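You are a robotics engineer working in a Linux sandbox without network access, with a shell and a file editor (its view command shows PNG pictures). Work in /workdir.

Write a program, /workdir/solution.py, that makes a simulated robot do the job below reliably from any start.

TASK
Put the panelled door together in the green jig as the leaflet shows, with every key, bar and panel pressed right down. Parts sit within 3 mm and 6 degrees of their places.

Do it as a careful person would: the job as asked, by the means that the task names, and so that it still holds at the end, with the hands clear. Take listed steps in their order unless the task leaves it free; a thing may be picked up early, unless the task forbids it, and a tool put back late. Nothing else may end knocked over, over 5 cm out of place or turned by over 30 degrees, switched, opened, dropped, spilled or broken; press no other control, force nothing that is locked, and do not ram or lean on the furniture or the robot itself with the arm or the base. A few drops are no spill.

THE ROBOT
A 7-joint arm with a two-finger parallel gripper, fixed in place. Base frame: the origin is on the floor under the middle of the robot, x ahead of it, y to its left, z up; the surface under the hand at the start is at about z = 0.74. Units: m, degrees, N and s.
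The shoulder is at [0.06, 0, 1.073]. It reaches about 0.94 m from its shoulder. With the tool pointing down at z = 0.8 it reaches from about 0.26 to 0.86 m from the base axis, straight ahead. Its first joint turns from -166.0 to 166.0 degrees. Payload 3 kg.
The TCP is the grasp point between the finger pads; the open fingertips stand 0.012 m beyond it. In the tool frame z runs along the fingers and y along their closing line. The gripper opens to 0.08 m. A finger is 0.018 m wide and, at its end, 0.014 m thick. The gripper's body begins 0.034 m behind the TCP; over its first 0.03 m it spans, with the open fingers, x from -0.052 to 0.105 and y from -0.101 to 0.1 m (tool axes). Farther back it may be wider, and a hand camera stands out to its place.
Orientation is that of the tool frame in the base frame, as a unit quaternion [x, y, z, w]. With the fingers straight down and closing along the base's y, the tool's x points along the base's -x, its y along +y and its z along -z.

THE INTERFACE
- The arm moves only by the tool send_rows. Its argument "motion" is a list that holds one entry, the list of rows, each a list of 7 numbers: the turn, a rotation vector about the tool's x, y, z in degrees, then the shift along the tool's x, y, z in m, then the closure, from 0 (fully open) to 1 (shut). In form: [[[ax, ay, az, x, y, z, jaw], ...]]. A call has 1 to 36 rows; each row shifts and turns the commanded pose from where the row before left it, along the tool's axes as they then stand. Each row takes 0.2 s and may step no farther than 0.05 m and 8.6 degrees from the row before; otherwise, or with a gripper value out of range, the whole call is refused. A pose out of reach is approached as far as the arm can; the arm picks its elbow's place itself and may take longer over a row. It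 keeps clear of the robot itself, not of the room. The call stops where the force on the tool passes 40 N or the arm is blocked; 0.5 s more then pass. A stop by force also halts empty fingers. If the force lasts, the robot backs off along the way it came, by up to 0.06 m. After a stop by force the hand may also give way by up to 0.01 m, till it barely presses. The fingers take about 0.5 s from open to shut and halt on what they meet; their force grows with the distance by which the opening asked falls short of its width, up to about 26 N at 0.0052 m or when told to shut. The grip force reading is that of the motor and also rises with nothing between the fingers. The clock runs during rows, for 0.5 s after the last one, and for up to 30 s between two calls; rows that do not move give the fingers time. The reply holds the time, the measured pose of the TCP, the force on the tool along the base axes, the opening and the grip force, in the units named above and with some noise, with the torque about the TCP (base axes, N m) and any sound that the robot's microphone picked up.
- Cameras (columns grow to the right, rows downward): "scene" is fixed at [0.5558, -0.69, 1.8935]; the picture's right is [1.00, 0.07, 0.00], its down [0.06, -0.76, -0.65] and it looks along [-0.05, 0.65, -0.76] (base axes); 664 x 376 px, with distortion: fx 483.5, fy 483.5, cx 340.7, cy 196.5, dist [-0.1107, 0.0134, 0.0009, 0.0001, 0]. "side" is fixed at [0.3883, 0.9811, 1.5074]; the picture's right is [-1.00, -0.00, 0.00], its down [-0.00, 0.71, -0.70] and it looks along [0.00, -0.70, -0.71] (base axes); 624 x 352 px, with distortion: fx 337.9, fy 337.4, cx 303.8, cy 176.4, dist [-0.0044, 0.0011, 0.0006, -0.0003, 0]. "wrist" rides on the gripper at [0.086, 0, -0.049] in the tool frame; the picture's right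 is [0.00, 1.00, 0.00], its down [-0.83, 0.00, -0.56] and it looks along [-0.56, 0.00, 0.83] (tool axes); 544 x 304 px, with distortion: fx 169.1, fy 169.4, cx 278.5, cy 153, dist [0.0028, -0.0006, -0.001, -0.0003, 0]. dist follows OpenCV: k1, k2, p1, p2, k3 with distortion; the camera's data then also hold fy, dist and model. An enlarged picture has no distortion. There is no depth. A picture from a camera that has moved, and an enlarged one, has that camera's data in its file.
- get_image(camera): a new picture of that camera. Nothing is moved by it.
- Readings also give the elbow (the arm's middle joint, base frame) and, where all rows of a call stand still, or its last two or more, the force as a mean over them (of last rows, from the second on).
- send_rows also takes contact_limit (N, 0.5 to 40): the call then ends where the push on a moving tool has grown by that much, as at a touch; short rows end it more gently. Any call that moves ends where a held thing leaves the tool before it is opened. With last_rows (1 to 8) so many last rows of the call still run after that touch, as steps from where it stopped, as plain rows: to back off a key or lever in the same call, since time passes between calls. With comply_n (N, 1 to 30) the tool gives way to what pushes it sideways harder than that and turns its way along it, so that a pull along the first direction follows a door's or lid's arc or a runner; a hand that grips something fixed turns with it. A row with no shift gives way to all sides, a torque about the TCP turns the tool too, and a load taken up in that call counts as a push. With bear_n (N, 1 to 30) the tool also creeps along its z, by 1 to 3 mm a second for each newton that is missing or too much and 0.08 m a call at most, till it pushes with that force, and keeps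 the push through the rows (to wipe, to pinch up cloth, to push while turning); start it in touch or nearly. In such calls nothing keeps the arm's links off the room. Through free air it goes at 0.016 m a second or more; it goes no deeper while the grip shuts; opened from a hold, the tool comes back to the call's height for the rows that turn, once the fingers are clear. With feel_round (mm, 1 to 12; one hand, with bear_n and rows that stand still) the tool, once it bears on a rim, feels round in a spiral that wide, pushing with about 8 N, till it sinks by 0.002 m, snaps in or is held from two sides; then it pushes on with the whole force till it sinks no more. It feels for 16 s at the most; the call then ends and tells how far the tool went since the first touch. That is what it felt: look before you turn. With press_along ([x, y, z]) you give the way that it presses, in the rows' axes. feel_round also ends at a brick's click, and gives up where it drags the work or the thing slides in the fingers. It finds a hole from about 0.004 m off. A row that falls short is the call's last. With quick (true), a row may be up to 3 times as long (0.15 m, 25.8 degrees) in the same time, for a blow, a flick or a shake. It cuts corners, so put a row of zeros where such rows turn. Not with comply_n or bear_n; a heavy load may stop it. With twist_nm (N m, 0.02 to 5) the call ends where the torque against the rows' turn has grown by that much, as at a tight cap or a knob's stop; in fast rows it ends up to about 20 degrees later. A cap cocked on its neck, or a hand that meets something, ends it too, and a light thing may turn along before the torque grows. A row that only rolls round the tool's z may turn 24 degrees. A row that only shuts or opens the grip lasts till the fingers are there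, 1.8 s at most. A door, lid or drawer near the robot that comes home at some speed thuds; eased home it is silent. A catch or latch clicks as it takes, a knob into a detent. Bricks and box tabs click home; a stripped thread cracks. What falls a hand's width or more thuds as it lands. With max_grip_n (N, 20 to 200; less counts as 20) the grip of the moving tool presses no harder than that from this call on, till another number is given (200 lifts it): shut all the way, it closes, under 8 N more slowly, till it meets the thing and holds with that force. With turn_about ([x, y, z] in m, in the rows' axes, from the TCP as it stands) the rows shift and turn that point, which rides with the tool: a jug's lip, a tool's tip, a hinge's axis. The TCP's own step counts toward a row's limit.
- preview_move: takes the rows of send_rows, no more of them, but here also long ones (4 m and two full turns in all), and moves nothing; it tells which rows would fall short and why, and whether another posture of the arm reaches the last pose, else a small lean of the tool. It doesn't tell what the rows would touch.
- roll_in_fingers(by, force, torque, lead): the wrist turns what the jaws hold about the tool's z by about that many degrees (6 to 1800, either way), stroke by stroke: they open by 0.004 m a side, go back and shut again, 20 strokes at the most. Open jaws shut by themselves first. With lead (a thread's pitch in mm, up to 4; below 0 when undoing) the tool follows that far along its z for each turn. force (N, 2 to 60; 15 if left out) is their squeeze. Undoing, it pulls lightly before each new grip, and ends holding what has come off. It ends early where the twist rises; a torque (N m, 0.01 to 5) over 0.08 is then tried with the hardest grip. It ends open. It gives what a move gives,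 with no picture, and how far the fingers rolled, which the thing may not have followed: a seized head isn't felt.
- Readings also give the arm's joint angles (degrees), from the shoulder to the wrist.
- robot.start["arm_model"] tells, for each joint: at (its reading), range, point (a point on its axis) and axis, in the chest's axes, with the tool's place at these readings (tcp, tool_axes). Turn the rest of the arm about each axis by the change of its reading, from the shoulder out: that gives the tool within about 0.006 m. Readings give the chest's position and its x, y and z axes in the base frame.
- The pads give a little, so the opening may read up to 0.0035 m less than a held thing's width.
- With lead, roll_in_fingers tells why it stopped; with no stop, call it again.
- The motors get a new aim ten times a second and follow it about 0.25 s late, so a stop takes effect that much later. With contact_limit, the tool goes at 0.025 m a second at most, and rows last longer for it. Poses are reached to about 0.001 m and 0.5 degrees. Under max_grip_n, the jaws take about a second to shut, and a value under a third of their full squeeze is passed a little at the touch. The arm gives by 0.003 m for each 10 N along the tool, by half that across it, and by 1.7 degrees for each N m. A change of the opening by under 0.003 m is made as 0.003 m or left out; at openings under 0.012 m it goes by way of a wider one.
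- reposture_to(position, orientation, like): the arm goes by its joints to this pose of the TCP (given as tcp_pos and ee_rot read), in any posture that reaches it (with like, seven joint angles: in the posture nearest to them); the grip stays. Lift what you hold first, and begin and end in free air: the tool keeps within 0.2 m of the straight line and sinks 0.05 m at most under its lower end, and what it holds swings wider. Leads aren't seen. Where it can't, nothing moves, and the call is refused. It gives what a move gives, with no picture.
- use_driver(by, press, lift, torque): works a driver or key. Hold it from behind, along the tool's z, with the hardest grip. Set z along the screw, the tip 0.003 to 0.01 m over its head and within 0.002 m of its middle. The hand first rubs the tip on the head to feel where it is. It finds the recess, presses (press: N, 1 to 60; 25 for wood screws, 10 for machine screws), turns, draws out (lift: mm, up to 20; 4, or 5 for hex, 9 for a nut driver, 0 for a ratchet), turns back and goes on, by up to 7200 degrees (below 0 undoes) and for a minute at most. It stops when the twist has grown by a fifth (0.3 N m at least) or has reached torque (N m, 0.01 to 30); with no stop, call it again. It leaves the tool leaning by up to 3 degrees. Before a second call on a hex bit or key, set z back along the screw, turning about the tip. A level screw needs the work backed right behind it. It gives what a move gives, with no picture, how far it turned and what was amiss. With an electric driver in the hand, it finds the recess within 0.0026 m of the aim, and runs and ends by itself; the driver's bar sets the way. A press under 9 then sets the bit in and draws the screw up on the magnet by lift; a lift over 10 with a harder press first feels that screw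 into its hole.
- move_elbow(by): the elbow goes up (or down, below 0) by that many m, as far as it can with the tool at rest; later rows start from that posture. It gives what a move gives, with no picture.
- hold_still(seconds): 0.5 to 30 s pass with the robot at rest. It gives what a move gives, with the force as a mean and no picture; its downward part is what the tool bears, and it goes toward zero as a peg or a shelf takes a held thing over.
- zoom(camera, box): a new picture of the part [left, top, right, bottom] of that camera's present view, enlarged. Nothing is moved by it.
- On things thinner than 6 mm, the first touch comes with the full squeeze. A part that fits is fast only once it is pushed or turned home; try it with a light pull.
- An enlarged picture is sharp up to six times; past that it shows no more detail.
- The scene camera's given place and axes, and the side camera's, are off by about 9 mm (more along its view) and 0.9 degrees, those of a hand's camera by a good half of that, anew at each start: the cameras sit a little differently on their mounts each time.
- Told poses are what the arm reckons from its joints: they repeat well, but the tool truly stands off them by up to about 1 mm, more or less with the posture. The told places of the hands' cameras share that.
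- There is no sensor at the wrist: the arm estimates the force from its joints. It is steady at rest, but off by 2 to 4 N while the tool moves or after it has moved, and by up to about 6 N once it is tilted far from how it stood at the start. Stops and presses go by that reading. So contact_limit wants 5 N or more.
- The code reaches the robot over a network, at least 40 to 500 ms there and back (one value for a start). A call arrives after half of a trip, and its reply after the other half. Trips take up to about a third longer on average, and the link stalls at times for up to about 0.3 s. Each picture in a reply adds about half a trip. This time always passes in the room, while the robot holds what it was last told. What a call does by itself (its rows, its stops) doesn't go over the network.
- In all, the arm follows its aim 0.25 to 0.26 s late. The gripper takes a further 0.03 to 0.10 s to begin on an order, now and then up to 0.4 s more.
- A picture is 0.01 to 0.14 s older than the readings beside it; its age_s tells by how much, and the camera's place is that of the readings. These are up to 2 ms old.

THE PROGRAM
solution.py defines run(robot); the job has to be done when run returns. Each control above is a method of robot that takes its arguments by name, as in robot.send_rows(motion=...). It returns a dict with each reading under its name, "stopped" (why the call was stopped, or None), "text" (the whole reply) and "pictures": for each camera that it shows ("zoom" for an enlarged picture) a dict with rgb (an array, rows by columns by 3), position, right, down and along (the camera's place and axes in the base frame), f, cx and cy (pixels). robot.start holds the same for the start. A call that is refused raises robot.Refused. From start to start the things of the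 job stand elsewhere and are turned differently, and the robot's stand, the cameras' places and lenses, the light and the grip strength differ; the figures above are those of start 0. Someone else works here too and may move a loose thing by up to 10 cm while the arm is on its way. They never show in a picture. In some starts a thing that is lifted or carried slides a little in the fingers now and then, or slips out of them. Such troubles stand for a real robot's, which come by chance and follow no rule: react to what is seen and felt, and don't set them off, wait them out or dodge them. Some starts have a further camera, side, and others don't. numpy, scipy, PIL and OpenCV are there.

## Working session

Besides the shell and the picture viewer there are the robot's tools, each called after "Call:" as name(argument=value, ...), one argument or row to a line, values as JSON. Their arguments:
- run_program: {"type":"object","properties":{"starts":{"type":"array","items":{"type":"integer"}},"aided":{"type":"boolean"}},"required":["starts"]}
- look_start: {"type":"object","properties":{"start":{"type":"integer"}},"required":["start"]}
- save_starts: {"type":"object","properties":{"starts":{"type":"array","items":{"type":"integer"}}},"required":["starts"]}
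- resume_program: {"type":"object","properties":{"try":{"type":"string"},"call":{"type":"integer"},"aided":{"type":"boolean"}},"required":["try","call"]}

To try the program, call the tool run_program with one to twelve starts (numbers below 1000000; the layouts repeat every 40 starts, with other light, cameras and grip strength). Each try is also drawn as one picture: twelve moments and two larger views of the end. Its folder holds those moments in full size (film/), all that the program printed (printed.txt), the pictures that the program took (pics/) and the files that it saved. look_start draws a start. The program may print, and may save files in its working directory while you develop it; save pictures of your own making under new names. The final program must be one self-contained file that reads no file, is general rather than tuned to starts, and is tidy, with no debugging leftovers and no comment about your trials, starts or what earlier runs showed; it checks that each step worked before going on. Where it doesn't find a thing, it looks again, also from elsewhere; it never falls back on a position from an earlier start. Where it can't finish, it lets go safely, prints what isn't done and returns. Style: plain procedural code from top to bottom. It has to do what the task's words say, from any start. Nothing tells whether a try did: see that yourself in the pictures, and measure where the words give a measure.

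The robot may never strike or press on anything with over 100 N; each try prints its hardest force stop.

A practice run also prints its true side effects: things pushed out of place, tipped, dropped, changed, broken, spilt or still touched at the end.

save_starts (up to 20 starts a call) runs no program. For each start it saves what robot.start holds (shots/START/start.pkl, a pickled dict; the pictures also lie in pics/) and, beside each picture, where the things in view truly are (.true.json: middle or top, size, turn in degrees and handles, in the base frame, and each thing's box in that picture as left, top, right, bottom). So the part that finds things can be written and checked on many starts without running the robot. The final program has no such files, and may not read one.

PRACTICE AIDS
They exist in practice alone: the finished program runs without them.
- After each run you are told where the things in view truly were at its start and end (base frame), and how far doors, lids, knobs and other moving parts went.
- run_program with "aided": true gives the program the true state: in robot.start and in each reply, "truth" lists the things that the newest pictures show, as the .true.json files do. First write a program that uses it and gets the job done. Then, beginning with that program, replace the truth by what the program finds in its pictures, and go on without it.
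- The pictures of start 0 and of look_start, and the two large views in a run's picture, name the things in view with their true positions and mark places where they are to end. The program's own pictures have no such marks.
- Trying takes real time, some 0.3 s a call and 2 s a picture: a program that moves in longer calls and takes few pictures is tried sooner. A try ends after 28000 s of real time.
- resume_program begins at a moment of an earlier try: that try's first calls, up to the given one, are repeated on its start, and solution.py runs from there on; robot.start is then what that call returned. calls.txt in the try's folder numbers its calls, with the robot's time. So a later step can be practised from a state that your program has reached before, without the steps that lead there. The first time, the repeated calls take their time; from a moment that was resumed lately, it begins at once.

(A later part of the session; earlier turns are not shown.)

```bash
cd /workdir && cat src/40_vision.py src/50_jig.py
```

```text
# ---------------------------------------------------------------- pictures

def told_pose(shot):
    T = pose(np.array(shot['position']) * 1000)
    T[:3, :3] = Rotation.from_matrix(np.array([shot['right'], shot['down'], shot['along']]).T).as_matrix()
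    return T


def take(camera, points=None, most=4.0):
    """A new view, enlarged round the points (wrist camera only) by no more than most."""
    whole = arm['robot'].start['pictures'][camera]
    size = np.array(whole['rgb'].shape[1::-1])
    middle, span = size / 2, size
    if points is not None:
        lens = {'eye': arm['tool'] @ arm['mount'], 'f': whole['f'], 'centre': (whole['cx'], whole['cy'])}
        pixels = np.clip(project(lens, points), 0, size)
        span = size * np.clip(((np.ptp(pixels, axis=0) + 12) / size).max(), 1 / most, 1)
        middle = np.clip((pixels.min(0) + pixels.max(0)) / 2, span / 2, size - span / 2)
    box = np.r_[middle - span / 2, middle + span / 2].round().astype(int).tolist()
    shot = arm['robot'].zoom(camera=camera, box=box)['pictures']['zoom']
    view = {'image': shot['rgb'].astype(np.float32), 'f': shot['f'], 'centre': np.array([shot['cx'], shot['cy']]) - 0.5,
            'told': told_pose(shot), 'eye': told_pose(shot), 'fingers': []}
    if camera == 'wrist':
        view.update(reading=arm['tool'], opening=arm['opening'])
        mount_view(view)
    dbg_view(view)  #dev
    return view


def mount_view(view):
    """Works out where the tool, the camera and the fingers truly were."""
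    view['tool'] = pose(-arm['offset']) @ view['told'] @ inv(arm['told mount'])
    view['eye'] = view['tool'] @ arm['mount']
    view['fingers'] = fingers_at(view['tool'], view['opening'])


def fingers_at(tool, opening):
    return [(world['models']['finger'], tool @ pose(yaw=a) @ pose((0, opening / 2, 0))) for a in (0, 180)]


def bodies_of(parts):
    return [(world['models'][name], T) for name, T in parts]


def centre_of(name, T):
    model = world['models'][name]
    return apply(T, (model['low'] + model['high']) / 2)


def project(view, points):
    q = apply(inv(view['eye']), points)
    return q[..., :2] / np.maximum(q[..., 2:], 1) * view['f'] + view['centre']


def in_picture(view, pixels, margin=0):
    return ((pixels > margin) & (pixels < np.array(view['image'].shape[1::-1]) - 1 - margin)).all(-1)


def sample(image, pixels, how=cv2.INTER_LINEAR):
    """The image's values at a two-dimensional array of pixels."""
    pixels = np.clip(pixels, -9, 9999).astype(np.float32)
    return cv2.remap(image, pixels[..., 0], pixels[..., 1], how, borderMode=cv2.BORDER_REPLICATE)


def grid(frame, half, step, z=0.0):
    """Points of a square grid in a frame's plane, rows along its y."""
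    x, y = np.meshgrid(*2 * [np.arange(-half, half + step / 2, step)])
    return apply(frame, np.stack([x, y, 0 * x + z], -1))


# ---------------------------------------------------------------- fitting models to edges

def edges_of(view, model, T, others):
    """The edge points of a body that a view shows: their numbers, pixels and normals in the picture."""
    points = apply(T, model['points'])
    pixels = project(view, points)
    shown = np.flatnonzero(in_picture(view, pixels, 3))
    shown = shown[~hidden(points[shown], view['eye'][:3, 3], [(model, T)] + others + view['fingers'])]
    along = project(view, points[shown] + model['ways'][shown] @ T[:3, :3].T) - pixels[shown]
    return shown, pixels[shown], along[:, ::-1] * (-1, 1)


def outline(view, model, T, others, apart):
    """Numbers and weights of the edge points that lie clear of the next edge by some pixels."""
    shown, pixels, normals = edges_of(view, model, T, others)
    if len(shown) < 3:
        return shown, np.zeros(len(shown))
    length = np.linalg.norm(normals, axis=1) * model['spacing']
    weights = np.minimum(length / 3, 1)
    if apart:
        near = [(m, S) for m, S in others + view['fingers'] if gap_between(model, T, m, S) < 30]
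        for m, S in near:
            weights *= ~inside(m, apply(inv(S) @ T, model['points'][shown]), 1.2)
        crowd = np.vstack([pixels] + [edges_of(view, m, S, [(model, T)])[1] for m, S in near])
        offsets = crowd[cKDTree(crowd).query(pixels, min(16, len(crowd)))[1]] - pixels[:, None]
        across = np.abs((offsets * unit(normals)[:, None]).sum(-1))
        along = np.abs((offsets * unit(normals)[:, None, ::-1] * (1, -1)).sum(-1))
        weights *= np.where(((across > 0.4) & (across < apart) & (along < 1 + 0.6 * length[:, None])).any(1), 0.1, 1)
    return shown, weights


def gap_between(model, T, other, S):
    local = apply(inv(S) @ T, model['points'][::5])
    return np.linalg.norm(np.maximum(0, np.maximum(other['low'] - local, local - other['high'])), axis=1).min()


def edge_offsets(view, points, ways, reach):
    """For each point: how far across its edge the picture has one, how clear that is, and the pixels per mm."""
    pixels = project(view, points)
    along = unit(project(view, points + 0.1 * ways) - pixels)
    normals = along[:, ::-1] * (-1, 1)
    steps = np.arange(-reach - 2, reach + 3)
    line = pixels[:, None] + steps[:, None] * normals[:, None]
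    profile = sum(sample(view['image'], line + side * along[:, None], cv2.INTER_CUBIC) for side in (-1.5, 0, 1.5)) / 3
    slope = np.linalg.norm(profile[:, 2:] - profile[:, :-2], axis=-1) / 2
    clear = np.clip((slope[:, 1:-1] - 2) / (4 + 0.05 * profile[:, 2:-2].mean(-1)), 0, 2)
    clear *= (slope[:, 1:-1] >= slope[:, 2:]) & (slope[:, 1:-1] > slope[:, :-2]) & in_picture(view, line[:, 2:-2], 1)
    rows, best = np.arange(len(points)), (clear * np.exp(-2 * (steps[2:-2] / reach) ** 2)).argmax(1)
    a, b, c = (slope[rows, best + k] for k in range(3))
    offset = steps[best + 2] + np.clip(0.5 * (a - c) / np.minimum(a - 2 * b + c, -1e-6), -1, 1)
    q = apply(inv(view['eye']), points)
    gain = np.c_[normals, -(normals * q[:, :2]).sum(1) / q[:, 2]] * view['f'] / q[:, 2:]
    return offset, np.minimum(clear[rows, best], 1), gain @ view['eye'][:3, :3].T


def edge_equations(view, model, T, seen, reach):
    """Edge points, with their pixels per mm, their offsets from the picture's edges and their weights."""
    shown, weights = seen
    points = apply(T, model['points'][shown])
    offset, clear, gain = edge_offsets(view, points, model['ways'][shown] @ T[:3, :3].T, max(reach, 3))
    return points, gain, offset, 0.3 * weights * clear / (1 + (offset / (0.3 * reach)) ** 2) ** 2


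def agreement(views, name, T, others=()):
    """The share of a body's edges that the views bear out; its long edges and those at either end count alike."""
    model, agreed, total = world['models'][name], np.zeros(3), np.zeros(3)
    for view in views:
        shown, weights = outline(view, model, T, list(others), 2.0)
        if len(shown):
            points, ways = model['points'][shown], model['ways'][shown]
            offset, clear, _ = edge_offsets(view, apply(T, points), ways @ T[:3, :3].T, 3)
            group = np.where(np.abs(ways[:, 0]) > 0.9, 2, points[:, 0] > 0)
            agreed += np.bincount(group, weights * clear * np.exp(-0.5 * (offset / 0.8) ** 2), 3)
            total += np.bincount(group, weights, 3)
    return np.cbrt(np.prod((agreed + 2 * agreed.sum() / (total.sum() + 2)) / (total + 2)))


def jacobian_in(frame, points, gain):
    """How the offsets change with a twist given in a frame."""
    local = gain @ frame[:3, :3]
    return np.c_[local, np.radians(np.cross(apply(inv(frame), points), local))]


def correction(views, parts, frame, sigma, others=(), start=np.eye(4), reaches=(6, 4, 3, 2)):
    """The small motion, held back by sigma (a twist in the frame), that lays parts on the edges in the views."""
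    stiffness, C = np.array(sigma, float) ** -2, start
    for reach in reaches:
        moved = [(model, C @ T) for model, T in bodies_of(parts)]
        seen = [(view, k, outline(view, *moved[k], moved[:k] + moved[k + 1:] + list(others), 2.5 * (reach <= 3)))
                for view in views for k in range(len(parts))]
        for _ in range(3):
            H, b = np.diag(stiffness), -stiffness * untwist(inv(frame) @ C @ frame)
            for view, k, edges in seen:
                if len(edges[0]):
                    points, gain, offset, weight = edge_equations(view, moved[k][0], C @ parts[k][1], edges, reach)
                    J = jacobian_in(frame, points, gain)
                    H, b = H + J.T @ (J * weight[:, None]), b + J.T @ (weight * offset)
            C = frame @ twist(np.linalg.solve(H, b)) @ inv(frame) @ C
    return C


def fit(views, name, T, sigma, others=(), frame=None, prior=None, reaches=(6, 4, 3, 2)):
    """A body's pose refined from T, held near the prior, and how well the views agree with it."""
    prior = T if prior is None else prior
    frame = pose(centre_of(name, prior) - prior[:3, 3]) @ prior if frame is None else frame
    T = correction(views, [(name, prior)], frame, sigma, others, T @ inv(prior), reaches) @ prior
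    return T, agreement(views, name, T, others)


def edge_maps(view, blur):
    """How clearly an edge of each of twelve directions runs through each pixel."""
    if ('maps', blur) not in view:
        image = cv2.GaussianBlur(view['image'], (0, 0), 0.8)
        gx, gy = (cv2.Sobel(image, -1, k, 1 - k, scale=1 / 8) for k in (1, 0))
        xx, xy, yy = (cv2.GaussianBlur((a * b).sum(-1), (0, 0), 1) for a, b in ((gx, gx), (gx, gy), (gy, gy)))
        level = xx + yy + (4 + 0.06 * image.mean(-1)) ** 2
        maps = [((xx - yy) * np.cos(a) + 2 * xy * np.sin(a)) / level for a in np.radians(np.arange(0, 360, 30))]
        maps = [cv2.GaussianBlur((np.maximum(m, 0) ** 2).astype(np.float32), (0, 0), blur) for m in maps]
        view['maps', blur] = np.pad(maps, ((0, 0), (1, 1), (1, 1)))
    return view['maps', blur]


def search(views, name, T, spread, others=(), frame=None, step=2.5):
    """The pose within a spread (a twist in the frame) at which a body's edges match best."""
    model = world['models'][name]
    frame = pose(centre_of(name, T) - T[:3, 3]) @ T if frame is None else frame
    seen = [(v, *outline(v, model, T, list(others), 0)) for v in views]
    seen = [(v, shown[::1 + len(shown) // 250], w[::1 + len(shown) // 250]) for v, shown, w in seen if len(shown) > 5]
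    if not seen:
        return T
    view, points = seen[0][0], apply(T, model['points'][seen[0][1]])
    ranges = []
    for axis, reach in zip(np.eye(6), spread):
        moved = project(view, apply(frame @ twist(axis) @ inv(frame), points)) - project(view, points)
        ranges.append(np.linspace(-reach, reach, 1 + 2 * int(np.ceil(reach * np.linalg.norm(moved, axis=1).mean() / step))))
    if np.prod([len(r) for r in ranges]) > 30000:
        T = search(views, name, T, spread, others, frame, 1.4 * step)
        return search(views, name, T, [np.ptp(r[:2]) * 0.9 for r in ranges], others, frame, step)
    twists = np.stack(np.meshgrid(*ranges), -1).reshape(-1, 6)
    poses = np.tile(np.eye(4), (len(twists), 1, 1))
    poses[:, :3, :3], poses[:, :3, 3] = Rotation.from_rotvec(twists[:, 3:], degrees=True).as_matrix(), twists[:, :3]
    poses = frame @ poses @ inv(frame) @ T
    score = np.zeros(len(poses))
    for view, shown, weights in seen:
        maps = edge_maps(view, round(0.4 * step, 1))
        ends = np.c_[np.vstack([model['points'][shown], (model['points'] + model['ways'])[shown]]), np.ones(2 * len(shown))]
        for first in range(0, len(poses), 3000):
            q = (inv(view['eye']) @ poses[first:first + 3000])[:, :3].astype(np.float32) @ ends.T.astype(np.float32)
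            (u, u2), (v, v2) = (np.split(q[:, k] / np.maximum(q[:, 2], 1) * view['f'], 2, 1) for k in (0, 1))
            way = np.round(np.arctan2(u2 - u, v - v2) * 12 / np.pi).astype(int) % 12
            column = np.clip(u + view['centre'][0] + 1.5, 0, maps.shape[2] - 1).astype(int)
            row = np.clip(v + view['centre'][1] + 1.5, 0, maps.shape[1] - 1).astype(int)
            score[first:first + 3000] += maps[way, row, column] @ weights
    return poses[score.argmax()]


# ---------------------------------------------------------------- the jig and the hand camera

def best_matches(plan, pattern, yaws):
    """For each point of a plan view, how well a pattern matches at the best of the yaws, and that yaw."""
    best, at = np.full(plan.shape, -9, np.float32), np.zeros(plan.shape)
    for yaw in yaws:
        spin = cv2.getRotationMatrix2D((len(pattern) // 2,) * 2, -float(yaw), 1)
        score = cv2.filter2D(plan, -1, cv2.warpAffine(pattern, spin, pattern.shape), borderType=cv2.BORDER_REPLICATE)
        at[score > best] = yaw
        best = np.maximum(best, score)
    return best, at


def green_plate(view, middle, half):
    """The likeliest pose of the jig in a view, from its colour, and how well it matches."""
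    ground = grid(pose((*middle, JIG_HEIGHT)), half, 5)
    pixels = project(view, ground)
    r, g, b = np.log(sample(cv2.blur(view['image'], (3, 3)), pixels) + 8).transpose(2, 0, 1)
    green = np.clip((g - np.maximum(r - 0.05, b + 0.08)) / 0.1, 0, 1) * in_picture(view, pixels)
    local, model = grid(np.eye(4), 230, 5), world['models']['jig']
    bare = inside(model, local - (0, 0, 1)) & ~inside(model, local + (0, 0, 1))
    pattern = (2 * bare - 1.0 * inside(model, local - (0, 0, 1), 20)) / bare.sum()
    score, yaws = best_matches(green, pattern.astype(np.float32), range(0, 180, 2))
    J = pose(ground.reshape(-1, 3)[score.argmax()], yaws.flat[score.argmax()])
    return J @ pose(yaw=180 * (J[:2, 1] @ J[:2, 3] < 0)), score.max()


def sighting(view, T):
    """The jig as one view has it: the tool's pose, the jig's pose in the camera, and the weight of that."""
    model = world['models']['jig']
    points, gain, _, weight = edge_equations(view, model, T, outline(view, model, T, [], 2.5), 2)
    A = jacobian_in(T, points, gain)
    spread = np.linalg.inv(A.T @ (A * weight[:, None])) + np.diag([0.2] * 3 + [0.03] * 3) ** 2
    return view['tool'], inv(view['eye']) @ T, np.linalg.cholesky(np.linalg.inv(spread)).T


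def mount_misfit(x, J, sightings):
    J, mount = J @ twist(x[6:]), arm['told mount'] @ twist(x[:6])
    errors = [weight @ untwist(inv(tool @ mount @ seen) @ J) for tool, seen, weight in sightings]
    return np.hstack(errors + [x[:3] / 8, x[3:6], J[:2, 2] / 0.001])


def calibrate(views, J):
    """Finds the hand camera's true mount and the jig's pose from several views of the jig; None if they disagree."""
    turns = np.vstack([np.c_[np.eye(3), v['reading'][:3, :3]] for v in views] + [0.3 * np.eye(3, 6)])
    shifts = np.hstack([(v['told'] - v['reading'])[:3, 3] for v in views] + [np.zeros(3)])
    arm['offset'], place = np.split(np.linalg.lstsq(turns, shifts, rcond=None)[0], 2)
    arm['told mount'] = arm['mount'] = pose(place)
    arm['mount'][:3, :3] = Rotation.from_matrix([(inv(v['reading']) @ v['told'])[:3, :3] for v in views]).mean().as_matrix()
    for doubt in (24, 8, 3, 0):
        sightings = []
        for view in views:
            mount_view(view)
            T = search([view], 'jig', J, doubt * np.array([1, 1, 0.7, 0, 0, 0.12]), step=1.5 + doubt / 10)
            T, agreed = fit([view], 'jig', T, (3, 3, 3, 0.3, 0.3, 1), reaches=(6, 4, 3, 2) if doubt > 3 else (3, 2))
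            if agreed > 0.5:
                sightings.append(sighting(view, T))
        if len(sightings) < 3:
            return None
        best = least_squares(mount_misfit, np.zeros(12), args=(J, sightings), loss='soft_l1', f_scale=2)
        J, arm['mount'] = J @ twist(best.x[6:]), arm['told mount'] @ twist(best.x[:6])
    for view in views:
        mount_view(view)
    return J if len(sightings) > 3 and np.mean(best.fun ** 2) < 4 else None


def box_of(name, T, margin=0.0):
    """The corners of a box round a body."""
    model = world['models'][name]
    return apply(T, list(itertools.product(*zip(model['low'] - margin, model['high'] + margin))))


def set_jig(J):
    """Takes a pose for the jig, and keeps the room behind it free till the leaflet is found."""
    world.update(jig=J, leaflet=J @ pose((0, 160, TABLE_HEIGHT - JIG_HEIGHT)) @ turn((60, 0, 0)))


def find_jig():
    """Finds the jig and the leaflet, and calibrates the hand camera on the jig; tells whether that worked."""
    cameras = [camera for camera in ('scene', 'side') if camera in arm['robot'].start['pictures']]
    for attempt in range(4):
        J, match = green_plate(take(cameras[attempt % len(cameras)]), (400, 0), 800)
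        if match < 0.45:
            aside = hand((350, 300 * (-1) ** attempt, 1100), 0)
            swing(aside, posture(aside))
            continue
        set_jig(J)
        heading = yaw_of(J) + 90
        wide = view_of(J[:3, 3], None, itertools.product((390, 430, 350), (heading, bearing_of(J[:3, 3])), (8, 0, 18)))
        J, match = green_plate(wide, J[:2, 3], 300) if wide else (J, 0)
        if match < 0.45:
            continue
        set_jig(J)
        views = [view_of(J[:3, 3], box_of('jig', J, 15), itertools.product(aways, (heading + turned + 7 * attempt,), slants))
                 for turned, aways, slants in ((0, (270, 300, 330), (3, 13)), (0, (270, 300, 330), (32, 24, 16)),
                                               (90, (270, 300, 330), (24, 14, 4)), (-70, (270, 300, 330), (24, 14, 4)),
                                               (170, (270, 300, 330), (9, 18, 0)))]
        views = [view for view in views if view]
        J = calibrate(views, J) if len(views) > 3 else None
        if J is not None:
            set_jig(J)
            mount_view(wide)
            foot = J @ pose((0, 205, TABLE_HEIGHT - JIG_HEIGHT))
            T = search([wide], 'leaflet', foot @ turn((60, 0, 0)), (110, 60, 0, 0, 0, 14), frame=foot, step=3)
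            T, agreed = fit([wide] + views, 'leaflet', T, (9, 9, 1, 1, 0.2, 3), frame=foot, reaches=(8, 6, 4, 3))
            dbg('leaflet', (inv(J) @ T)[:3, 3], agreed, 'J', J[:3, 3], 'X', untwist(inv(arm['told mount']) @ arm['mount']))  #dev
            if agreed > 0.2:
                world['leaflet'] = T
            return True
    return False
```

```bash
cd /workdir && cat src/60_find.py src/65_plan.py; cat build.sh resume.sh dev/tail_dbg.py
```

```text
# ---------------------------------------------------------------- finding the loose parts

def placed_parts():
    return [('jig', world['jig'])] + [(name, world['jig'] @ seat) for name, seat in world['placed'].values()]


def fixed_parts():
    return placed_parts() + [('leaflet', world['leaflet'])]


def tint(view, name):
    """A picture in which the part's wood is brighter than table and mats."""
    return np.log(cv2.GaussianBlur(view['image'], (0, 0), 0.8) + 8) @ np.float32(KIT[name]['tint'])


def table_area(view, ground):
    """Which points of a plan view lie within the blue table top."""
    pixels = project(view, ground)
    r, g, b = np.log(sample(cv2.blur(view['image'], (5, 5)), pixels) + 8).transpose(2, 0, 1)
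    seen = in_picture(view, pixels, 2)
    cool = cv2.erode(np.uint8(seen & (r - b < min(np.percentile((r - b)[seen], 10) + 0.15, 0.15))), np.ones((3, 3)))
    area = np.zeros(seen.shape, np.uint8)
    if cool.any():
        cv2.fillConvexPoly(area, cv2.convexHull(cv2.findNonZero(cool)), 1)
    return seen & (cv2.dilate(area, np.ones((5, 5))) > 0)


def candidates(view, name, middle, known):
    """Level poses at which a view's colours suggest a part, best first, with their contrast."""
    model, step = world['models'][name], 2.0
    height = KIT[name]['face']
    ground = grid(pose((*middle[:2], MAT_HEIGHT + height)), 320, step)
    local = grid(np.eye(4), step * (model['high'][0] // step + 12), step, height - 0.1)
    body = inside(model, local)
    ring = cv2.dilate(np.uint8(body), np.ones((9, 9))) - cv2.dilate(np.uint8(body), np.ones((3, 3)))
    yaws = range(0, KIT[name]['symmetry'], int(np.clip(300 / model['high'][0], 2, 15)))
    score, yaws = best_matches(sample(tint(view, name), project(view, ground)),
                               np.float32(body / body.sum() - ring / ring.sum()), yaws)
    peaks = (score == cv2.dilate(score, np.ones((7, 7)))) & (score > 0.2) & table_area(view, ground)
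    spots, score, yaws = ground[peaks], score[peaks], yaws[peaks]
    free = ~hidden(spots, view['eye'][:3, 3], bodies_of(known) + view['fingers'])
    return [(pose(spots[k] - (0, 0, height), yaws[k]), score[k]) for k in np.argsort(-score) if free[k]]


def overlaps(name, T, parts):
    core = apply(T, world['models'][name]['core'])
    return any(inside(m, apply(inv(S), core)).mean() > 0.15 for m, S in bodies_of(parts)
               if np.linalg.norm(S[:3, 3] - T[:3, 3]) < m['high'][0] + world['models'][name]['high'][0] + 50)


def parts_in(view, names, middle):
    """The loose parts of these kinds that a wide view shows."""
    found = []
    for name in names:
        missing = KIT[name]['count'] - sum(n == name for n, _ in placed_parts())
        known, tried, rated = fixed_parts() + found, [(n, T) for n, T in world['absent'] if n == name], []
        for T, contrast in candidates(view, name, middle, known) if missing else []:
            if len(rated) > missing + 3 or overlaps(name, T, known + tried):
                continue
            agreed = 1.0
            if name != 'key':
                turns = (0, 180) if KIT[name]['symmetry'] == 360 else (0,)
                spread = (10 + 0.16 * world['models'][name]['high'][0], 7, 0, 0, 0, 3)
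                starts = [search([view], name, T @ pose(yaw=a), spread, step=1.3) for a in turns]
                T, agreed = max((fit([view], name, S, (3, 3, 3, 3, 2, 3), bodies_of(known), reaches=(3, 2)) for S in starts),
                                key=lambda f: f[1])
            tried.append((name, T))
            rated.append((agreed, contrast, T))
        rated.sort(key=lambda r: -r[0] * r[1])
        if rated: dbg('rated', name, ' '.join('%.2f/%.2f' % r[:2] for r in rated))  #dev
        for agreed, contrast, T in rated:
            if missing and np.greater((agreed, contrast), KIT[name]['glimpse']).all() and not overlaps(name, T, fixed_parts() + found):
                found.append((name, T))
                missing -= 1
    return found


def survey(name, near=None):
    """Looks over the table, from one place after another, till a part of this kind shows; first round a point, if given."""
    left = name in ('stile', 'rail', 'key')
    side, kinds = (-1, list(KIT)[:3]) if left else (1, list(KIT)[3:])
    spots = [(360 * side, -10), (450 * side, 70), (280 * side, -110), (0, 0), (-360 * side, -10)]
    for middle in [near] * (near is not None) + [apply(world['jig'], (x, y, 0)) for x, y in spots]:
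        heading = bearing_of(middle)
        view = view_of(middle, grid(pose(middle, yaw_of(world['jig'])), 210, 420).reshape(-1, 3),
                       itertools.product((430, 390), (heading, heading + 180), (5, 15, 25, 35)))
        if view:
            found = parts_in(view, kinds, middle)
            dbg_draw(view, found)  #dev
            found.sort(key=lambda part: np.linalg.norm(part[1][:2, 3] - (0 if near is None else near[:2])))
            world['loose'] = found + [(n, T) for n, T in world['loose'] if n not in kinds]
            if any(n == name for n, _ in found):
                return
    world['absent'] = []


def settled(name, T):
    """Where a part that is let go in this pose comes to rest, unless it topples."""
    points, below = world['models'][name]['points'], bodies_of(placed_parts())
    while apply(T, points)[:, 2].min() > MAT_HEIGHT + 1 and not any(
            inside(model, apply(inv(S) @ T, points), -1).any() for model, S in below):
        T = lowered(T, 2)
    return T


def about_centre(name, T, degrees):
    """A pose turned about the part's centre, by a rotation vector in its own frame."""
    centre = centre_of(name, np.eye(4))
    return T @ pose(centre) @ turn(degrees) @ pose(-centre)


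def best_pose(views, name, guess, others):
    """The pose near a guess that explains the views best, however the part lies, and how well it does."""
    size = world['models'][name]['high'][0]
    spread = np.array([14, 14, 16, 0, 0, np.clip(400 / size, 4, 15)])
    starts = [[guess]]
    if name == 'key':
        level = pose(centre_of(name, guess)) @ pose(-centre_of(name, np.eye(4)))
        starts += [[about_centre(name, level @ pose(yaw=yaw), lie) for yaw in range(0, 180, 30)]
                   for lie in ((0, 0, 0), (90, 0, 0), (0, 90, 0))]

    def refined(T, spread, step):
        frame = pose(centre_of(name, T), yaw_of(T))
        T = search(views, name, T, spread, others, frame, step)
        T = search(views, name, T, np.minimum(spread, (2, 2, 2, 5, 60 / size, 60 / size)), others, frame, step / 2)
        T, agreed = fit(views, name, T, (3, 3, 3, 5, 5, 5), others)
        return T, agreed * (corners_of(name, T)[:, 2].min() > TABLE_HEIGHT - 3.5)

    fits = []
    for group in starts:
        fits = sorted(fits + [refined(T, spread, 6) for T in group], key=lambda f: -f[1])
        if fits[0][1] > 0.66:
            return fits[0]
    leaning = (*spread[:3] / 2, 30, np.clip(1200 / size, 10, 30), spread[5])
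    for T in [guess] * (name != 'key') + [T for T, _ in fits[:4]]:
        fits = sorted(fits + [refined(T, leaning, 6)], key=lambda f: -f[1])
        if fits[0][1] > 0.66:
            break
    return fits[0]


def close_views(name, T, turns):
    """Views of a part from near by, from headings that are turned so far off the arm's own."""
    centre = centre_of(name, T)
    away = 130 + 0.7 * world['models'][name]['high'][0]
    views = [view_of(centre, box_of(name, T, 24),
                     itertools.product((away, away + 40), bearing_of(centre) + turned * np.array([1, 4, 2.5, 0]), (25, 12, 35)))
             for turned in turns]
    return [view for view in views if view]


def examine(name, guess, others):
    """The exact pose of a part that lies near the guess, and the views that show it; None if it isn't there."""
    for turns in ((-35, 35), (50, -20)):
        views = close_views(name, guess, turns)
        if not views:
            return None
        T, agreed = best_pose(views, name, guess, bodies_of(others))
        dbg('examine', name, T[:3, 3], lean_of(T), agreed, 'moved', np.linalg.norm(centre_of(name, T) - centre_of(name, guess)))  #dev
        for view in views: dbg_draw(view, [(name, T)])  #dev
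        if agreed < 0.3 or agreed > KIT[name]['sure'] + 0.12 and np.linalg.norm(centre_of(name, T) - centre_of(name, guess)) < 8:
            break
        guess = T
    if name == 'key' and world['spots'] and not upright(T):
        # A key's two ends look alike; one that has toppled off the mat lies with its top outward.
        outward = unit(centre_of(name, T) - np.mean(world['spots'], 0))
        T = T if T[:3, 2] @ (outward + (0, 0, 2)) > 0 else about_centre(name, T, (180, 0, 0))
    return (T, views) if agreed > KIT[name]['sure'] else None


def locate(name):
    """Finds a loose part of a kind and takes it off the list; gives its exact pose and close views of it, or None."""
    near = None
    for _ in range(4):
        if not any(n == name for n, _ in world['loose']):
            survey(name, near)
        part = next((p for p in world['loose'] if p[0] == name), None)
        if part is None:
            return None
        world['loose'] = [p for p in world['loose'] if p is not part]
        found = examine(*part, placed_parts() + world['loose'])
        if found:
            return found
        world['absent'] += [part] * (near is not None)
        near, world['loose'] = np.r_[part[1][:2, 3], MAT_HEIGHT], []
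    return None


# ---------------------------------------------------------------- choosing grips

def lowered(T, by):
    return pose((0, 0, -by)) @ T


def corners_of(name, T):
    return apply(T, np.vstack(world['models'][name]['corners']))


def levelled(name, T):
    """A part's pose turned, about its centre, the least way that lays it flat on one of its faces."""
    k = np.abs(T[2, :3]).argmax()
    axis = np.cross(np.eye(3)[k] * np.sign(T[2, k]), T[2, :3])
    return about_centre(name, T, unit(axis) * np.degrees(np.arcsin(np.linalg.norm(axis))))


def upright(T):
    return lean_of(T) < 40


def approach(tool):
    """The steepest way up on which the open fingers slide along what is between them."""
    return unit(np.array([0, 0, 1]) - tool[:3, 1] * tool[2, 1])


def room_round(tool, opening, parts):
    """How near the hand and its fingers come to any of the parts."""
    hand_bodies = [(world['models']['hand'], tool)] + fingers_at(tool, opening)
    points = [apply(T, np.vstack([model['points'], model['core']])) for model, T in bodies_of(parts)]
    points = np.vstack(points + [np.zeros((1, 3))])
    points = points[np.linalg.norm(points - tool[:3, 3], axis=1) < 200]
    return min(distance(model, apply(inv(T), points)).min(initial=99) for model, T in hand_bodies)


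def can_stand(tool, opening, parts):
    """Whether the arm reaches a pose, with the hand clear of the table, the leaflet and the parts."""
    return (corners_of('hand', tool)[:, 2].min() > MAT_HEIGHT + 2 and off_leaflet(swept_points(tool, opening), 8)
            and posture(tool) is not None and room_round(tool, opening, parts) > 0.3)


def plan_fitting(name, T, seat, others):
    """A grip (the tool in the part's frame) that serves both where the part lies and in its seat.

    Gives the grip, the width between the fingers, the play beside them and the seat, or None."""
    kit = KIT[name]
    for play in (10, 5) if upright(T) else ():
        plans = []
        for (x, y, heading), flip in itertools.product(kit['grips'], (0, 180)):
            grip = hand((x, y, kit['tips'] + 12), heading + flip)
            if can_stand(T @ grip, kit['width'] + play, others):
                for yaw in range(0, 360, kit['symmetry']):
                    put = world['jig'] @ seat @ pose(yaw=yaw) @ grip
                    put[2, 3] = max(put[2, 3], world['jig'][2, 3] + kit['floor'] + 12)
                    if can_stand(put, kit['width'] + 4, placed_parts()):
                        rolls = posture(T @ grip)[6] + 30, posture(put)[6] + 30
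                        cost = np.abs(rolls).max() + 0.3 * np.ptp(rolls) + 9 * abs(x) + x
                        plans.append((cost, grip, kit['width'], play, seat @ pose(yaw=yaw)))
        if plans:
            return min(plans, key=lambda plan: plan[0])[1:]
    return None


def lifting_grips(name, T, tilts):
    """Grips, with their widths, by which a part can be lifted however it lies; tilted ones lean on the side away from the camera."""
    model, kit = world['models'][name], KIT[name]
    size = model['high'] - model['low']
    widths = {0: kit['width'], 1: kit['width']} if 'panel' in name else {k: size[k] for k in range(3) if size[k] < 45}
    for tilt, (k, width), sign in itertools.product(tilts, widths.items(), (1, -1)):
        if abs(T[2, k]) < 0.6:
            frame = pose(centre_of(name, T))
            frame[:3, 1] = sign * T[:3, k]
            frame[:3, 2] = approach(frame)
            frame[:3, 0] = np.cross(frame[:3, 1], frame[:3, 2])
            x, _, z = apply(inv(frame), corners_of(name, T)).T
            tips = max(z.min() + 2.5, z.max() - size[2] + kit['tips'])
            lift = 12 * np.cos(np.radians(tilt)) + 9.5 * np.sin(np.radians(abs(tilt)))
            shift = min(0.7 * x.max(), 9) * (tilt > 30)
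            yield inv(T) @ frame @ hand((shift, 0, tips + lift), 0, tilt), width


def tipping_grips(name, T, others):
    """Grips from which a turn of the hand raises a fallen part's top end."""
    for grip, width in lifting_grips(name, T, (46, 42)):
        if (T[2, 2] < -0.7 or grip[2, 2] < -0.4) and can_stand(T @ grip, width + 8, others):
            yield grip, width


def resting_places(name, T, others):
    """Poses of the same lean as T on spots where other parts lay before, and that are free now."""
    spots = sorted(world['spots'], key=lambda spot: abs(np.linalg.norm(spot[:2] - arm['model']['shoulder']) - 540)
                   + 0.2 * np.linalg.norm(spot - T[:3, 3]))
    reach = world['models'][name]['high'][0] + 30
    for spot in spots:
        if all(distance(model, apply(inv(S), spot + (0, 0, 8))) > reach for model, S in bodies_of(others)):
            for yaw in (0, 45, -45, 90, -90, 135, -135, 180):
                S = pose(yaw=yaw) @ T
                yield pose(spot - (*centre_of(name, S)[:2], corners_of(name, S)[:, 2].min())) @ S


def plan_shifting(name, T, seat, others):
    """A move that stands up a fallen part, or lays a part where it is handier.

    Gives the grip, the width between the fingers, the play beside them and the part's next pose, or None."""
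    flat = levelled(name, T)
    for grip, width in tipping_grips(name, T, others) if not upright(T) else ():
        for angle in (84, 78, 72):
            for S in resting_places(name, flat @ grip @ turn((0, -angle, 0)) @ inv(grip), others):
                if can_stand(S @ grip, width + 14, others):
                    return grip, width, 8, S
    for play in (8, 4):
        for grip, width in lifting_grips(name, T, (0, 15, -15, 25, 35, 41, 46)):
            if can_stand(T @ grip, width + play, others):
                for S in resting_places(name, flat, others):
                    if can_stand(S @ grip, width + 14, others) and (
                            plan_fitting(name, S, seat, others) if upright(S) else any(tipping_grips(name, S, others))):
                        return grip, width, play, S
    return None
#!/bin/bash
cd /workdir
if [ "$1" = final ]; then cat src/*.py | grep -v '#dev$' > solution.py; else cat src/*.py $1 dev/tail_dbg.py > solution.py; fi
python -c "import ast;ast.parse(open('solution.py').read())"; wc -l solution.py
#!/bin/bash
# usage: resume.sh TRY CALL [python statement]
cd /workdir
printf "\n\ndef run(robot):\n    resume(robot, '$1', $2)\n    ${3:-assemble()}\n" > /tmp/tail_resume.py
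./build.sh /tmp/tail_resume.py


import pickle, time, traceback, resource
np.set_printoptions(suppress=True, linewidth=200, precision=2)
DBG = {'views': [], 'draws': [], 'log': [], 'file': None, 't0': time.time()}
def dbg(*a):
    line = ' '.join('%.2f' % x if isinstance(x, float) else str(x) for x in a)
    DBG['file'].write('%d|v%d ' % (len(DBG['log']), len(DBG['views']) - 1) + line + '\n'); DBG['file'].flush()
def dbg_view(v):
    v['n'] = len(DBG['views'])
    DBG['views'].append({k: x for k, x in v.items() if k not in ('image', 'fingers')})
def dbg_draw(v, parts):
    DBG['draws'].append((v['n'], [(n, T.copy()) for n, T in parts]))
def dbg_save():
    pickle.dump(dict(views=DBG['views'], snaps=DBG.get('snaps'), draws=DBG['draws'], log=DBG['log'], start=DBG['start'], world={k: x for k, x in world.items() if k != 'models'},
                     arm={k: x for k, x in arm.items() if k != 'robot'}), open('dbg.pkl', 'wb'))
def dbg_snap():
    import copy
    n = DBG.get('base', 0) + sum(not isinstance(o, str) for _, _, o in DBG['log'])
    DBG.setdefault('snaps', {})[n] = copy.deepcopy(({k: x for k, x in world.items() if k != 'models'}, {k: x for k, x in arm.items() if k != 'robot'}))
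    dbg('-- call', n); dbg_save()
def resume(robot, name, n):
    D = pickle.load(open('/workdir/runs/%s/dbg.pkl' % name, 'rb')); DBG['base'] = n
    w, a = D['snaps'][n]; robot.start = DBG['start'] = D['start']
    world.update(w, models=kit_models()); arm.update(a, robot=robot)
class Rec:
    def __init__(s, r): s.r = r; s.start = r.start; s.Refused = r.Refused
    def __getattr__(s, k):
        def f(**a):
            try: o = getattr(s.r, k)(**a)
            except s.r.Refused as e:
                DBG['log'].append((k, a, str(e))); dbg('REFUSED', k, str(e)[:200]); raise
            DBG['log'].append((k, a, {x: y for x, y in o.items() if x != 'pictures'}))
            if o.get('stopped') and 'contact_limit' not in a: dbg('STOP', k, o['stopped'])
            for w in ('thud', 'sound', 'heard'):
                if w in o.get('text', ''): dbg('TEXT', [l for l in o['text'].split('\n') if w in l]); break
            return o
        return f
main = run
def run(robot):
    DBG['file'] = open('dbg.txt', 'w'); DBG['start'] = robot.start
    try: main(Rec(robot))
    except Exception: dbg(traceback.format_exc()); print(traceback.format_exc()[-600:])
    dbg_save()
    print('real', int(time.time() - DBG['t0']), 's; cpu', int(time.process_time()), 's; MB', resource.getrusage(resource.RUSAGE_SELF).ru_maxrss // 1024, 'calls', len(DBG['log']), 'placed', len(world.get('placed', [])))
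```

```bash
cd /workdir && ls runs | tail -15; cat dev/t_rise.py; cat dev/lib.py; grep -n -E "=====|press|touch|rub|feel|left|first|off" runs/019_start1/dbg.txt | sed -n '/===== 8 /,/===== 12 /p' | cut -c1-200
```

```text
018_start6
018_start7
018_start8
019_start1
019_start11
019_start15
019_start21
019_start23
019_start26
019_start32
019_start35
019_start36
019_start6
019_start7
019_start8
exec(open('/workdir/dev/lib.py').read())
import re
for run in sys.argv[1:]:
    D=load(run); out=[]
    for l in open(f'/workdir/runs/{run}/dbg.txt'):
        if ' parts ' not in l: continue
        c=int(l.split('|')[0]); k=int(l.split('|v')[1].split()[0]); P=[p for n,p in D['draws'] if n==k][-1]; v=D['views'][k]; s=''
        for i,(n,T) in enumerate(P):
            if n=='cross bar':
                o=bodies_of(P[:i]+P[i+1:]); T0=T
                T,a=fit([v],n,search([v],n,lowered(T,-3),(0,0,5,0,4,0),o,step=1),(0.3,0.3,3,0.1,3,0.3),o,reaches=(3,2))
                e=apply(inv(P[0][1])@T,[(-75,0,0),(75,0,0)]); e=e[np.argsort(e[:,1])]
                s+=' (%.1f %.1f a%.1f)'%(*(e[:,2]-5),a)
        if s: out.append('%d:%ds%s'%(len(P)-2,D['log'][c-2][2].get('time',0),s))
    print(run,' | '.join(out))
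import glob,pickle,sys,time,json
for f in sorted(glob.glob('/workdir/src/*.py')): exec(compile(open(f).read(),f,'exec'))
sys.path.insert(0,'/workdir/dev'); from mont import mont
np.set_printoptions(suppress=True,linewidth=200,precision=2)
world['models']=kit_models()
def draw(v,bodies,sc=1.5,flip=True,text=None):
    im=cv2.resize(np.ascontiguousarray(v['image'].clip(0,255).astype(np.uint8)[...,::-1]),None,fx=sc,fy=sc,interpolation=cv2.INTER_CUBIC)
    B=[(world['models'][n] if isinstance(n,str) else n,T) for n,T in bodies]
    for k,(m,T) in enumerate(B):
        uv=edges_of(v,m,T,B[:k]+B[k+1:])[1]
        for u in ((uv+.5)*sc-.5): cv2.circle(im,(int(round(u[0]*16)),int(round(u[1]*16))),8,(255,0,255),-1,cv2.LINE_AA,4)
    im=np.ascontiguousarray(im[::-1,::-1]) if flip else im
    if text: cv2.putText(im,text,(4,14),0,0.45,(0,255,255),1)
    return im
def survey_views(s):
    st=pickle.load(open(f'/workdir/shots/{s}/start.pkl','rb')); note(st)
    arm['told mount']=arm['mount']=inv(arm['tool'])@told_pose(st['pictures']['wrist']); arm['offset']=np.zeros(3)
    J,L=pickle.load(open(f'/workdir/runs/009_start{s}/log.pkl','rb')); V=[]
    for v in L:
        w=dict(image=v['rgb'].astype(np.float32),f=v['f'],centre=v['c'],told=v['told'],eye=v['told'],fingers=[],tag=v['tag'],reading=v['tool'],opening=v['opening'])
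        if v['tag']!='scene': mount_view(w)
        V.append(w)
    return V
S12=[0,1,6,11,12,15,17,18,21,26,31,35]
def truth(s):
    out={}
    for c in ('scene','side','wrist'):
        for t in json.load(open(f'/workdir/shots/{s}/pics/000_{c}.true.json'))['things']: out[(t['name'],tuple(t['centre']))]=t
    return list(out.values())
NAME={'short mitred rail':'rail','long middle bar':'middle bar','butterfly key':'key','oak panel':'oak panel','long mitred stile':'stile','short cross bar':'cross bar','walnut panel':'walnut panel'}
def views32():
    P=pickle.load(open('/workdir/runs/008_start32/pics.pkl','rb')); X,B,E=pickle.load(open('/workdir/dev/ba3.pkl','rb'))[:3]
    V=[dict(image=p['rgb'].astype(np.float32),f=p['f'],centre=np.array([p['cx'],p['cy']])-.5,eye=told_pose(p)@twist(e)@X['X'],fingers=[],tag=p['tag']) for p,e in zip(P,E)]
    N={'cross':'cross bar','middle':'middle bar','panel':'oak panel'}
    return V,[(N.get(n,n),T) for n,T in B]
def dbg(*a): pass
dbg_view=dbg_draw=dbg_snap=dbg
class LazyViews(list):
    def __getitem__(s,n):
        v=list.__getitem__(s,n)
        if 'fingers' not in v:
            v['image']=v['image'].astype(np.float32) if 'image' in v else cv2.imread(s.pics[n])[...,::-1].astype(np.float32)
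            if 'reading' in v: mount_view(v)
            else: v['fingers']=[]
        return v
def load(run):
    f=sorted(glob.glob(f'/workdir/runs/{run}/dbg.pkl') or glob.glob(f'/workdir/runs/{run}*/dbg.pkl'))[0]
    D=pickle.load(open(f,'rb')); world.update(absent=[]); world.update(D['world']); world['placed']=world['placed'] if isinstance(world['placed'],dict) else dict(enumerate(world['placed'])); arm.update(D['arm']); arm['model']['shoulder']=(arm['model']['chest']+arm['model']['point'][0])[:2]
    D['views']=LazyViews(D['views']); D['views'].pics=sorted(glob.glob(f[:-7]+'pics/*_zoom.png'),key=lambda p:int(p.split('/')[-1].split('_')[0]))
    return D
273:331|v71 ===== 8 middle bar
280:337|v74 off [140.04 336.26   8.65]
285:343|v75 feel 15 short -0.10 [-1.4 -1.2  1. ] None
294:353|v77 feel 16.23 short 2.96 [-1.7 -1.3  8.8] None
295:353|v77 first 1.73
296:353|v77 left 1.73 [ 0.48 -0.25 -1.74  0.14  0.01 -0.1 ]
298:354|v78 off [0.49 0.8  1.95]
299:360|v78 feel 22.91 short 0.11 [-1.6 -1.1  1.9] None
300:361|v78 feel 9 short 8.01 [-1.4 -0.6  2.6] stopped in row 5: the force on the tool 
301:361|v78 touch 2.81
302:362|v78 rub 1.20 [ 0.5 -1.  -1.3] over -0.84 [-0.6 -1.7  5.4] None
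303:363|v78 feel 13.51 short 13.21 [-0.8 -1.2  1.5] stopped in row 7: the force on the tool 
304:367|v78 feel 23.27 short 0.57 [-0.5 -0.5  0.2] None
305:368|v78 feel 9 short 6.67 [-0.8 -0.6  1. ] stopped in row 8: the force on the tool 
306:368|v78 touch 1.07
307:369|v78 feel 13.07 short 13.07 [-1.3 -0.6  1.8] stopped in row 7: the force on the tool 
308:373|v78 feel 23.44 short -0.06 [-0.8 -0.6  0.2] None
309:374|v78 feel 9 short 6.94 [-0.5 -0.2  0.9] stopped in row 6: the force on the tool 
310:374|v78 touch 1.24
311:375|v78 feel 13.24 short 13.24 [-0.8 -0.2  1.6] stopped in row 7: the force on the tool 
312:376|v78 press [1.21 1.07 1.24] 1.15
315:378|v79 ===== 9 cross bar
318:382|v81 off [ 37.91 303.06  11.84]
323:388|v82 feel 15 short -0.24 [-0.3 -0.4  1.1] None
333:399|v84 feel 16.77 short 11.93 [-0.3 -1.1  1.5] stopped in row 7: the force on the tool 
334:399|v84 first 11.17
335:400|v84 rub 1.20 [ 0.2  0.  -0.3] over 8.87 [-1.6 -2.   9.2] None
336:401|v84 rub 1.80 [ 0.  -0.3  0. ] over 8.87 [-0.8 -2.1  8.6] None
337:402|v84 rub 2.40 [ 0.   0.1 -0.3] over 8.57 [-2.2 -2.4  8.8] None
338:402|v84 left 10.57 [ -0.66  -0.35 -10.57   0.01  -0.36  -0.07]
340:403|v85 off [ 0.92  0.49 11.37]
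341:409|v85 feel 22.62 short 8.52 [-1.5 -1.3  2.1] stopped in row 9: the force on the tool 
342:409|v85 touch 12.52
343:410|v85 rub 1.20 [-0.1 -0.4 -5.6] over 4.57 [-4.2 -3.   8.7] None
344:411|v85 rub 1.80 [ 0.4 -0.9 -5.8] over -1.23 [-2.4 -2.5  8.8] None
345:412|v85 feel 13.12 short 13.22 [-2.3 -2.1  4.3] stopped in row 7: the force on the tool 
346:416|v85 feel 22.91 short 0.11 [-1.6 -1.7  0.9] None
347:417|v85 feel 9 short 6.81 [-1.4 -1.6  1.3] stopped in row 7: the force on the tool 
348:417|v85 touch 1.51
349:418|v85 feel 13.51 short 13.51 [-0.6 -1.5  2.2] stopped in row 7: the force on the tool 
350:422|v85 feel 22.93 short 0.23 [-1.1 -2.   2.8] None
351:423|v85 feel 9 short 6.33 [-1.7 -2.7  3. ] stopped in row 9: the force on the tool 
352:423|v85 touch 1.03
353:424|v85 feel 13.03 short 13.03 [-1.7 -2.2  2.9] stopped in row 7: the force on the tool 
354:425|v85 press [1.22 1.51 1.03] 1.16
357:427|v86 ===== 10 cross bar
360:431|v88 off [ 36.46 269.    12.27]
365:437|v89 feel 15 short -0.43 [ 0.5 -2.3  3. ] None
376:449|v91 feel 16.27 short 10.04 [-0.6  0.2  1.5] stopped in row 8: the force on the tool 
377:449|v91 first 8.77
378:450|v91 rub 1.20 [-0.2  0.1 -0.2] over 6.57 [-1.6 -0.5  9.7] None
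379:451|v91 rub 1.80 [-0.3 -0.1 -0.2] over 6.37 [-2.5  0.3  8.1] None
380:452|v91 rub 2.40 [-0.2  0.  -0.3] over 6.07 [-1.8 -0.9  7.9] None
381:452|v91 left 8.07 [ 0.27 -0.34 -8.07 -0.   -0.24 -0.06]
383:453|v92 off [0.16 0.38 8.82]
384:459|v92 feel 22.69 short 5.49 [-1.2  0.3  2.4] stopped in row 11: the force on the tool
385:459|v92 touch 9.39
386:460|v92 rub 1.20 [ 0.9 -1.2 -0.4] over 6.62 [-1.9 -1.4  8.7] None
387:461|v92 rub 1.80 [-1.   0.3 -0.5] over 6.12 [-4.3 -2.7  8.8] None
388:462|v92 rub 2.40 [ 0.3 -0.2 -0.9] over 5.22 [-4.2 -0.9  9.1] None
389:463|v92 feel 19.59 short 13.29 [-1.  -1.5  2.3] stopped in row 10: the force on the tool
390:467|v92 feel 23.28 short 0.58 [-1.9 -1.1  2.5] None
391:468|v92 feel 9 short 6.78 [-2.2 -1.   2.8] stopped in row 6: the force on the tool 
392:468|v92 touch 1.08
393:469|v92 feel 13.08 short 12.98 [-1.9 -0.5  2.1] stopped in row 7: the force on the tool 
394:473|v92 feel 22.70 short -0.30 [-2.  -1.4  2.3] None
395:474|v92 feel 9 short 6.80 [-1.9 -1.1  3.1] stopped in row 9: the force on the tool 
396:474|v92 touch 1.70
397:475|v92 feel 13.70 short 13.60 [-2.3 -1.2  4.2] stopped in row 8: the force on the tool 
398:476|v92 press [1.29 0.98 1.6 ] 1.17
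401:478|v93 ===== 11 oak panel
404:482|v95 off [ 95.15 412.24  12.75]
409:488|v96 feel 13.83 short 0.12 [-0.1 -1.1  2.2] None
420:500|v98 feel 11.11 short 0.54 [-1.  -2.   0.4] None
421:500|v98 first 4.44
422:500|v98 left 4.44 [-0.53 -0.24 -4.43 -0.09  0.21  0.08]
424:501|v99 off [0.68 0.07 4.45]
425:507|v99 feel 15.91 short 0.31 [-0.7 -0.7  2.9] None
426:508|v99 feel 9 short 6.21 [-0.3 -0.8  3.6] stopped in row 8: the force on the tool 
427:508|v99 touch 1.01
428:509|v99 press [1.01] 1.19
431:511|v100 ===== 12 oak panel
```

```bash
cd /workdir && export OMP_NUM_THREADS=1; timeout 500 python dev/t_rise.py 019_start1 019_start6 019_start7 019_start8; ls runs/019_start1; cat dev/show2.py
```

```text
019_start1 9:722s (-1.5 9.9 a0.7) | 10:814s (-2.2 8.7 a0.8) (7.9 -1.5 a0.6) | 11:863s (1.6 14.2 a0.5) (-0.2 -0.9 a0.7) | 12:910s (4.5 13.6 a0.5) (-0.3 -0.9 a0.8) | 13:956s (-0.5 0.2 a0.9) (5.6 2.2 a0.8) | 14:1004s (-1.0 -0.4 a0.9) (1.6 0.8 a0.7) | 15:1061s (-1.0 0.2 a0.8) (1.0 0.2 a0.8) | 16:1110s (2.4 12.1 a0.7) (-0.9 -1.8 a0.9)
019_start6 9:708s (-1.2 7.9 a0.6) | 10:778s (-1.3 7.5 a0.7) (3.4 -2.0 a0.7) | 11:820s (3.1 14.1 a0.6) (0.1 -1.0 a0.8) | 12:868s (-2.5 9.6 a0.9) (8.4 6.9 a0.5) | 13:909s (-2.4 10.4 a0.9) (8.4 5.0 a0.7) | 14:959s (-3.1 7.7 a0.8) (7.8 4.6 a0.7) | 15:1009s (-3.1 8.7 a0.8) (2.4 0.1 a0.8) | 16:1055s (-3.0 8.6 a0.8) (2.1 0.0 a0.8)
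019_start7 9:686s (1.0 13.6 a0.6) | 10:771s (-1.2 8.9 a0.8) (1.0 -0.2 a0.8) | 11:817s (4.5 15.3 a0.6) (-3.4 2.0 a0.7) | 12:863s (4.2 15.2 a0.7) (-0.4 -1.0 a0.8) | 13:911s (-1.6 9.8 a0.8) (4.6 0.4 a0.6) | 14:958s (-1.1 10.4 a0.8) (7.4 -1.6 a0.7) | 15:1011s (-0.9 10.6 a0.8) (0.2 -0.4 a0.8) | 16:1059s (-0.9 10.3 a0.8) (0.2 -0.4 a0.8)
019_start8 9:637s (0.9 1.1 a0.7) | 10:712s (1.1 2.2 a0.6) (-0.2 -1.1 a0.8) | 11:759s (2.5 0.5 a0.7) (-0.2 -1.0 a0.8) | 12:820s (1.6 0.9 a0.9) (1.0 11.1 a0.7) | 13:873s (2.0 0.9 a0.9) (1.0 11.0 a0.7) | 14:924s (0.2 -0.1 a0.9) (1.6 10.1 a0.5) | 15:976s (6.2 0.6 a0.9) (-3.5 6.4 a0.5) | 16:1025s (1.1 2.1 a0.8) (-3.6 6.4 a0.5)
calls.txt
dbg.pkl
dbg.txt
film
film.png
pics
printed.txt
solution.py
exec(open('/workdir/dev/lib.py').read())
ims=[]; sc=float(sys.argv[3])
for run,ks in eval(sys.argv[1]):
    D=load(run)
    for k in ks:
        v=D['views'][abs(k)]; d=[p for n,p in D['draws'] if n==k]
        ims.append(draw(v,(d[-1] if d else []),sc,flip='tool' in v,text=run[4:]+' '+str(k)))
mont(ims,int(sys.argv[2]),'/tmp/a.png')
```

```bash
cd /workdir && export OMP_NUM_THREADS=1; timeout 200 python dev/show2.py "[('019_start1',[-84,-85,-86,-93,-100,-107])]" 2 1.6; sed -n 395,440p runs/019_start1/calls.txt | cut -c1-160
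```

```text
395 678.4 s zoom
396 680.5 s send_rows
397 682.0 s send_rows
398 683.0 s send_rows
399 684.1 s reposture_to
400 685.3 s send_rows
401 688.0 s send_rows
402 690.8 s send_rows
403 693.6 s send_rows
404 695.7 s send_rows
405 697.1 s send_rows
406 698.4 s reposture_to
407 699.4 s send_rows
408 702.6 s send_rows
409 704.9 s send_rows
410 707.2 s send_rows
411 708.6 s send_rows
412 710.2 s reposture_to
413 711.3 s send_rows
414 714.5 s send_rows
415 717.1 s send_rows
416 719.4 s send_rows
417 720.8 s send_rows
418 722.6 s reposture_to
419 722.9 s zoom
420 726.5 s reposture_to
421 726.8 s zoom
422 729.6 s reposture_to
423 729.9 s zoom
424 731.6 s send_rows
425 733.2 s reposture_to
426 733.5 s zoom
427 736.2 s send_rows
428 737.6 s send_rows
429 739.5 s send_rows
430 740.6 s send_rows
431 742.3 s send_rows
432 744.4 s reposture_to
433 744.7 s zoom
434 746.7 s send_rows
435 747.0 s zoom
436 749.4 s send_rows
437 750.8 s send_rows
438 752.2 s send_rows
439 753.6 s send_rows
440 755.1 s send_rows
```

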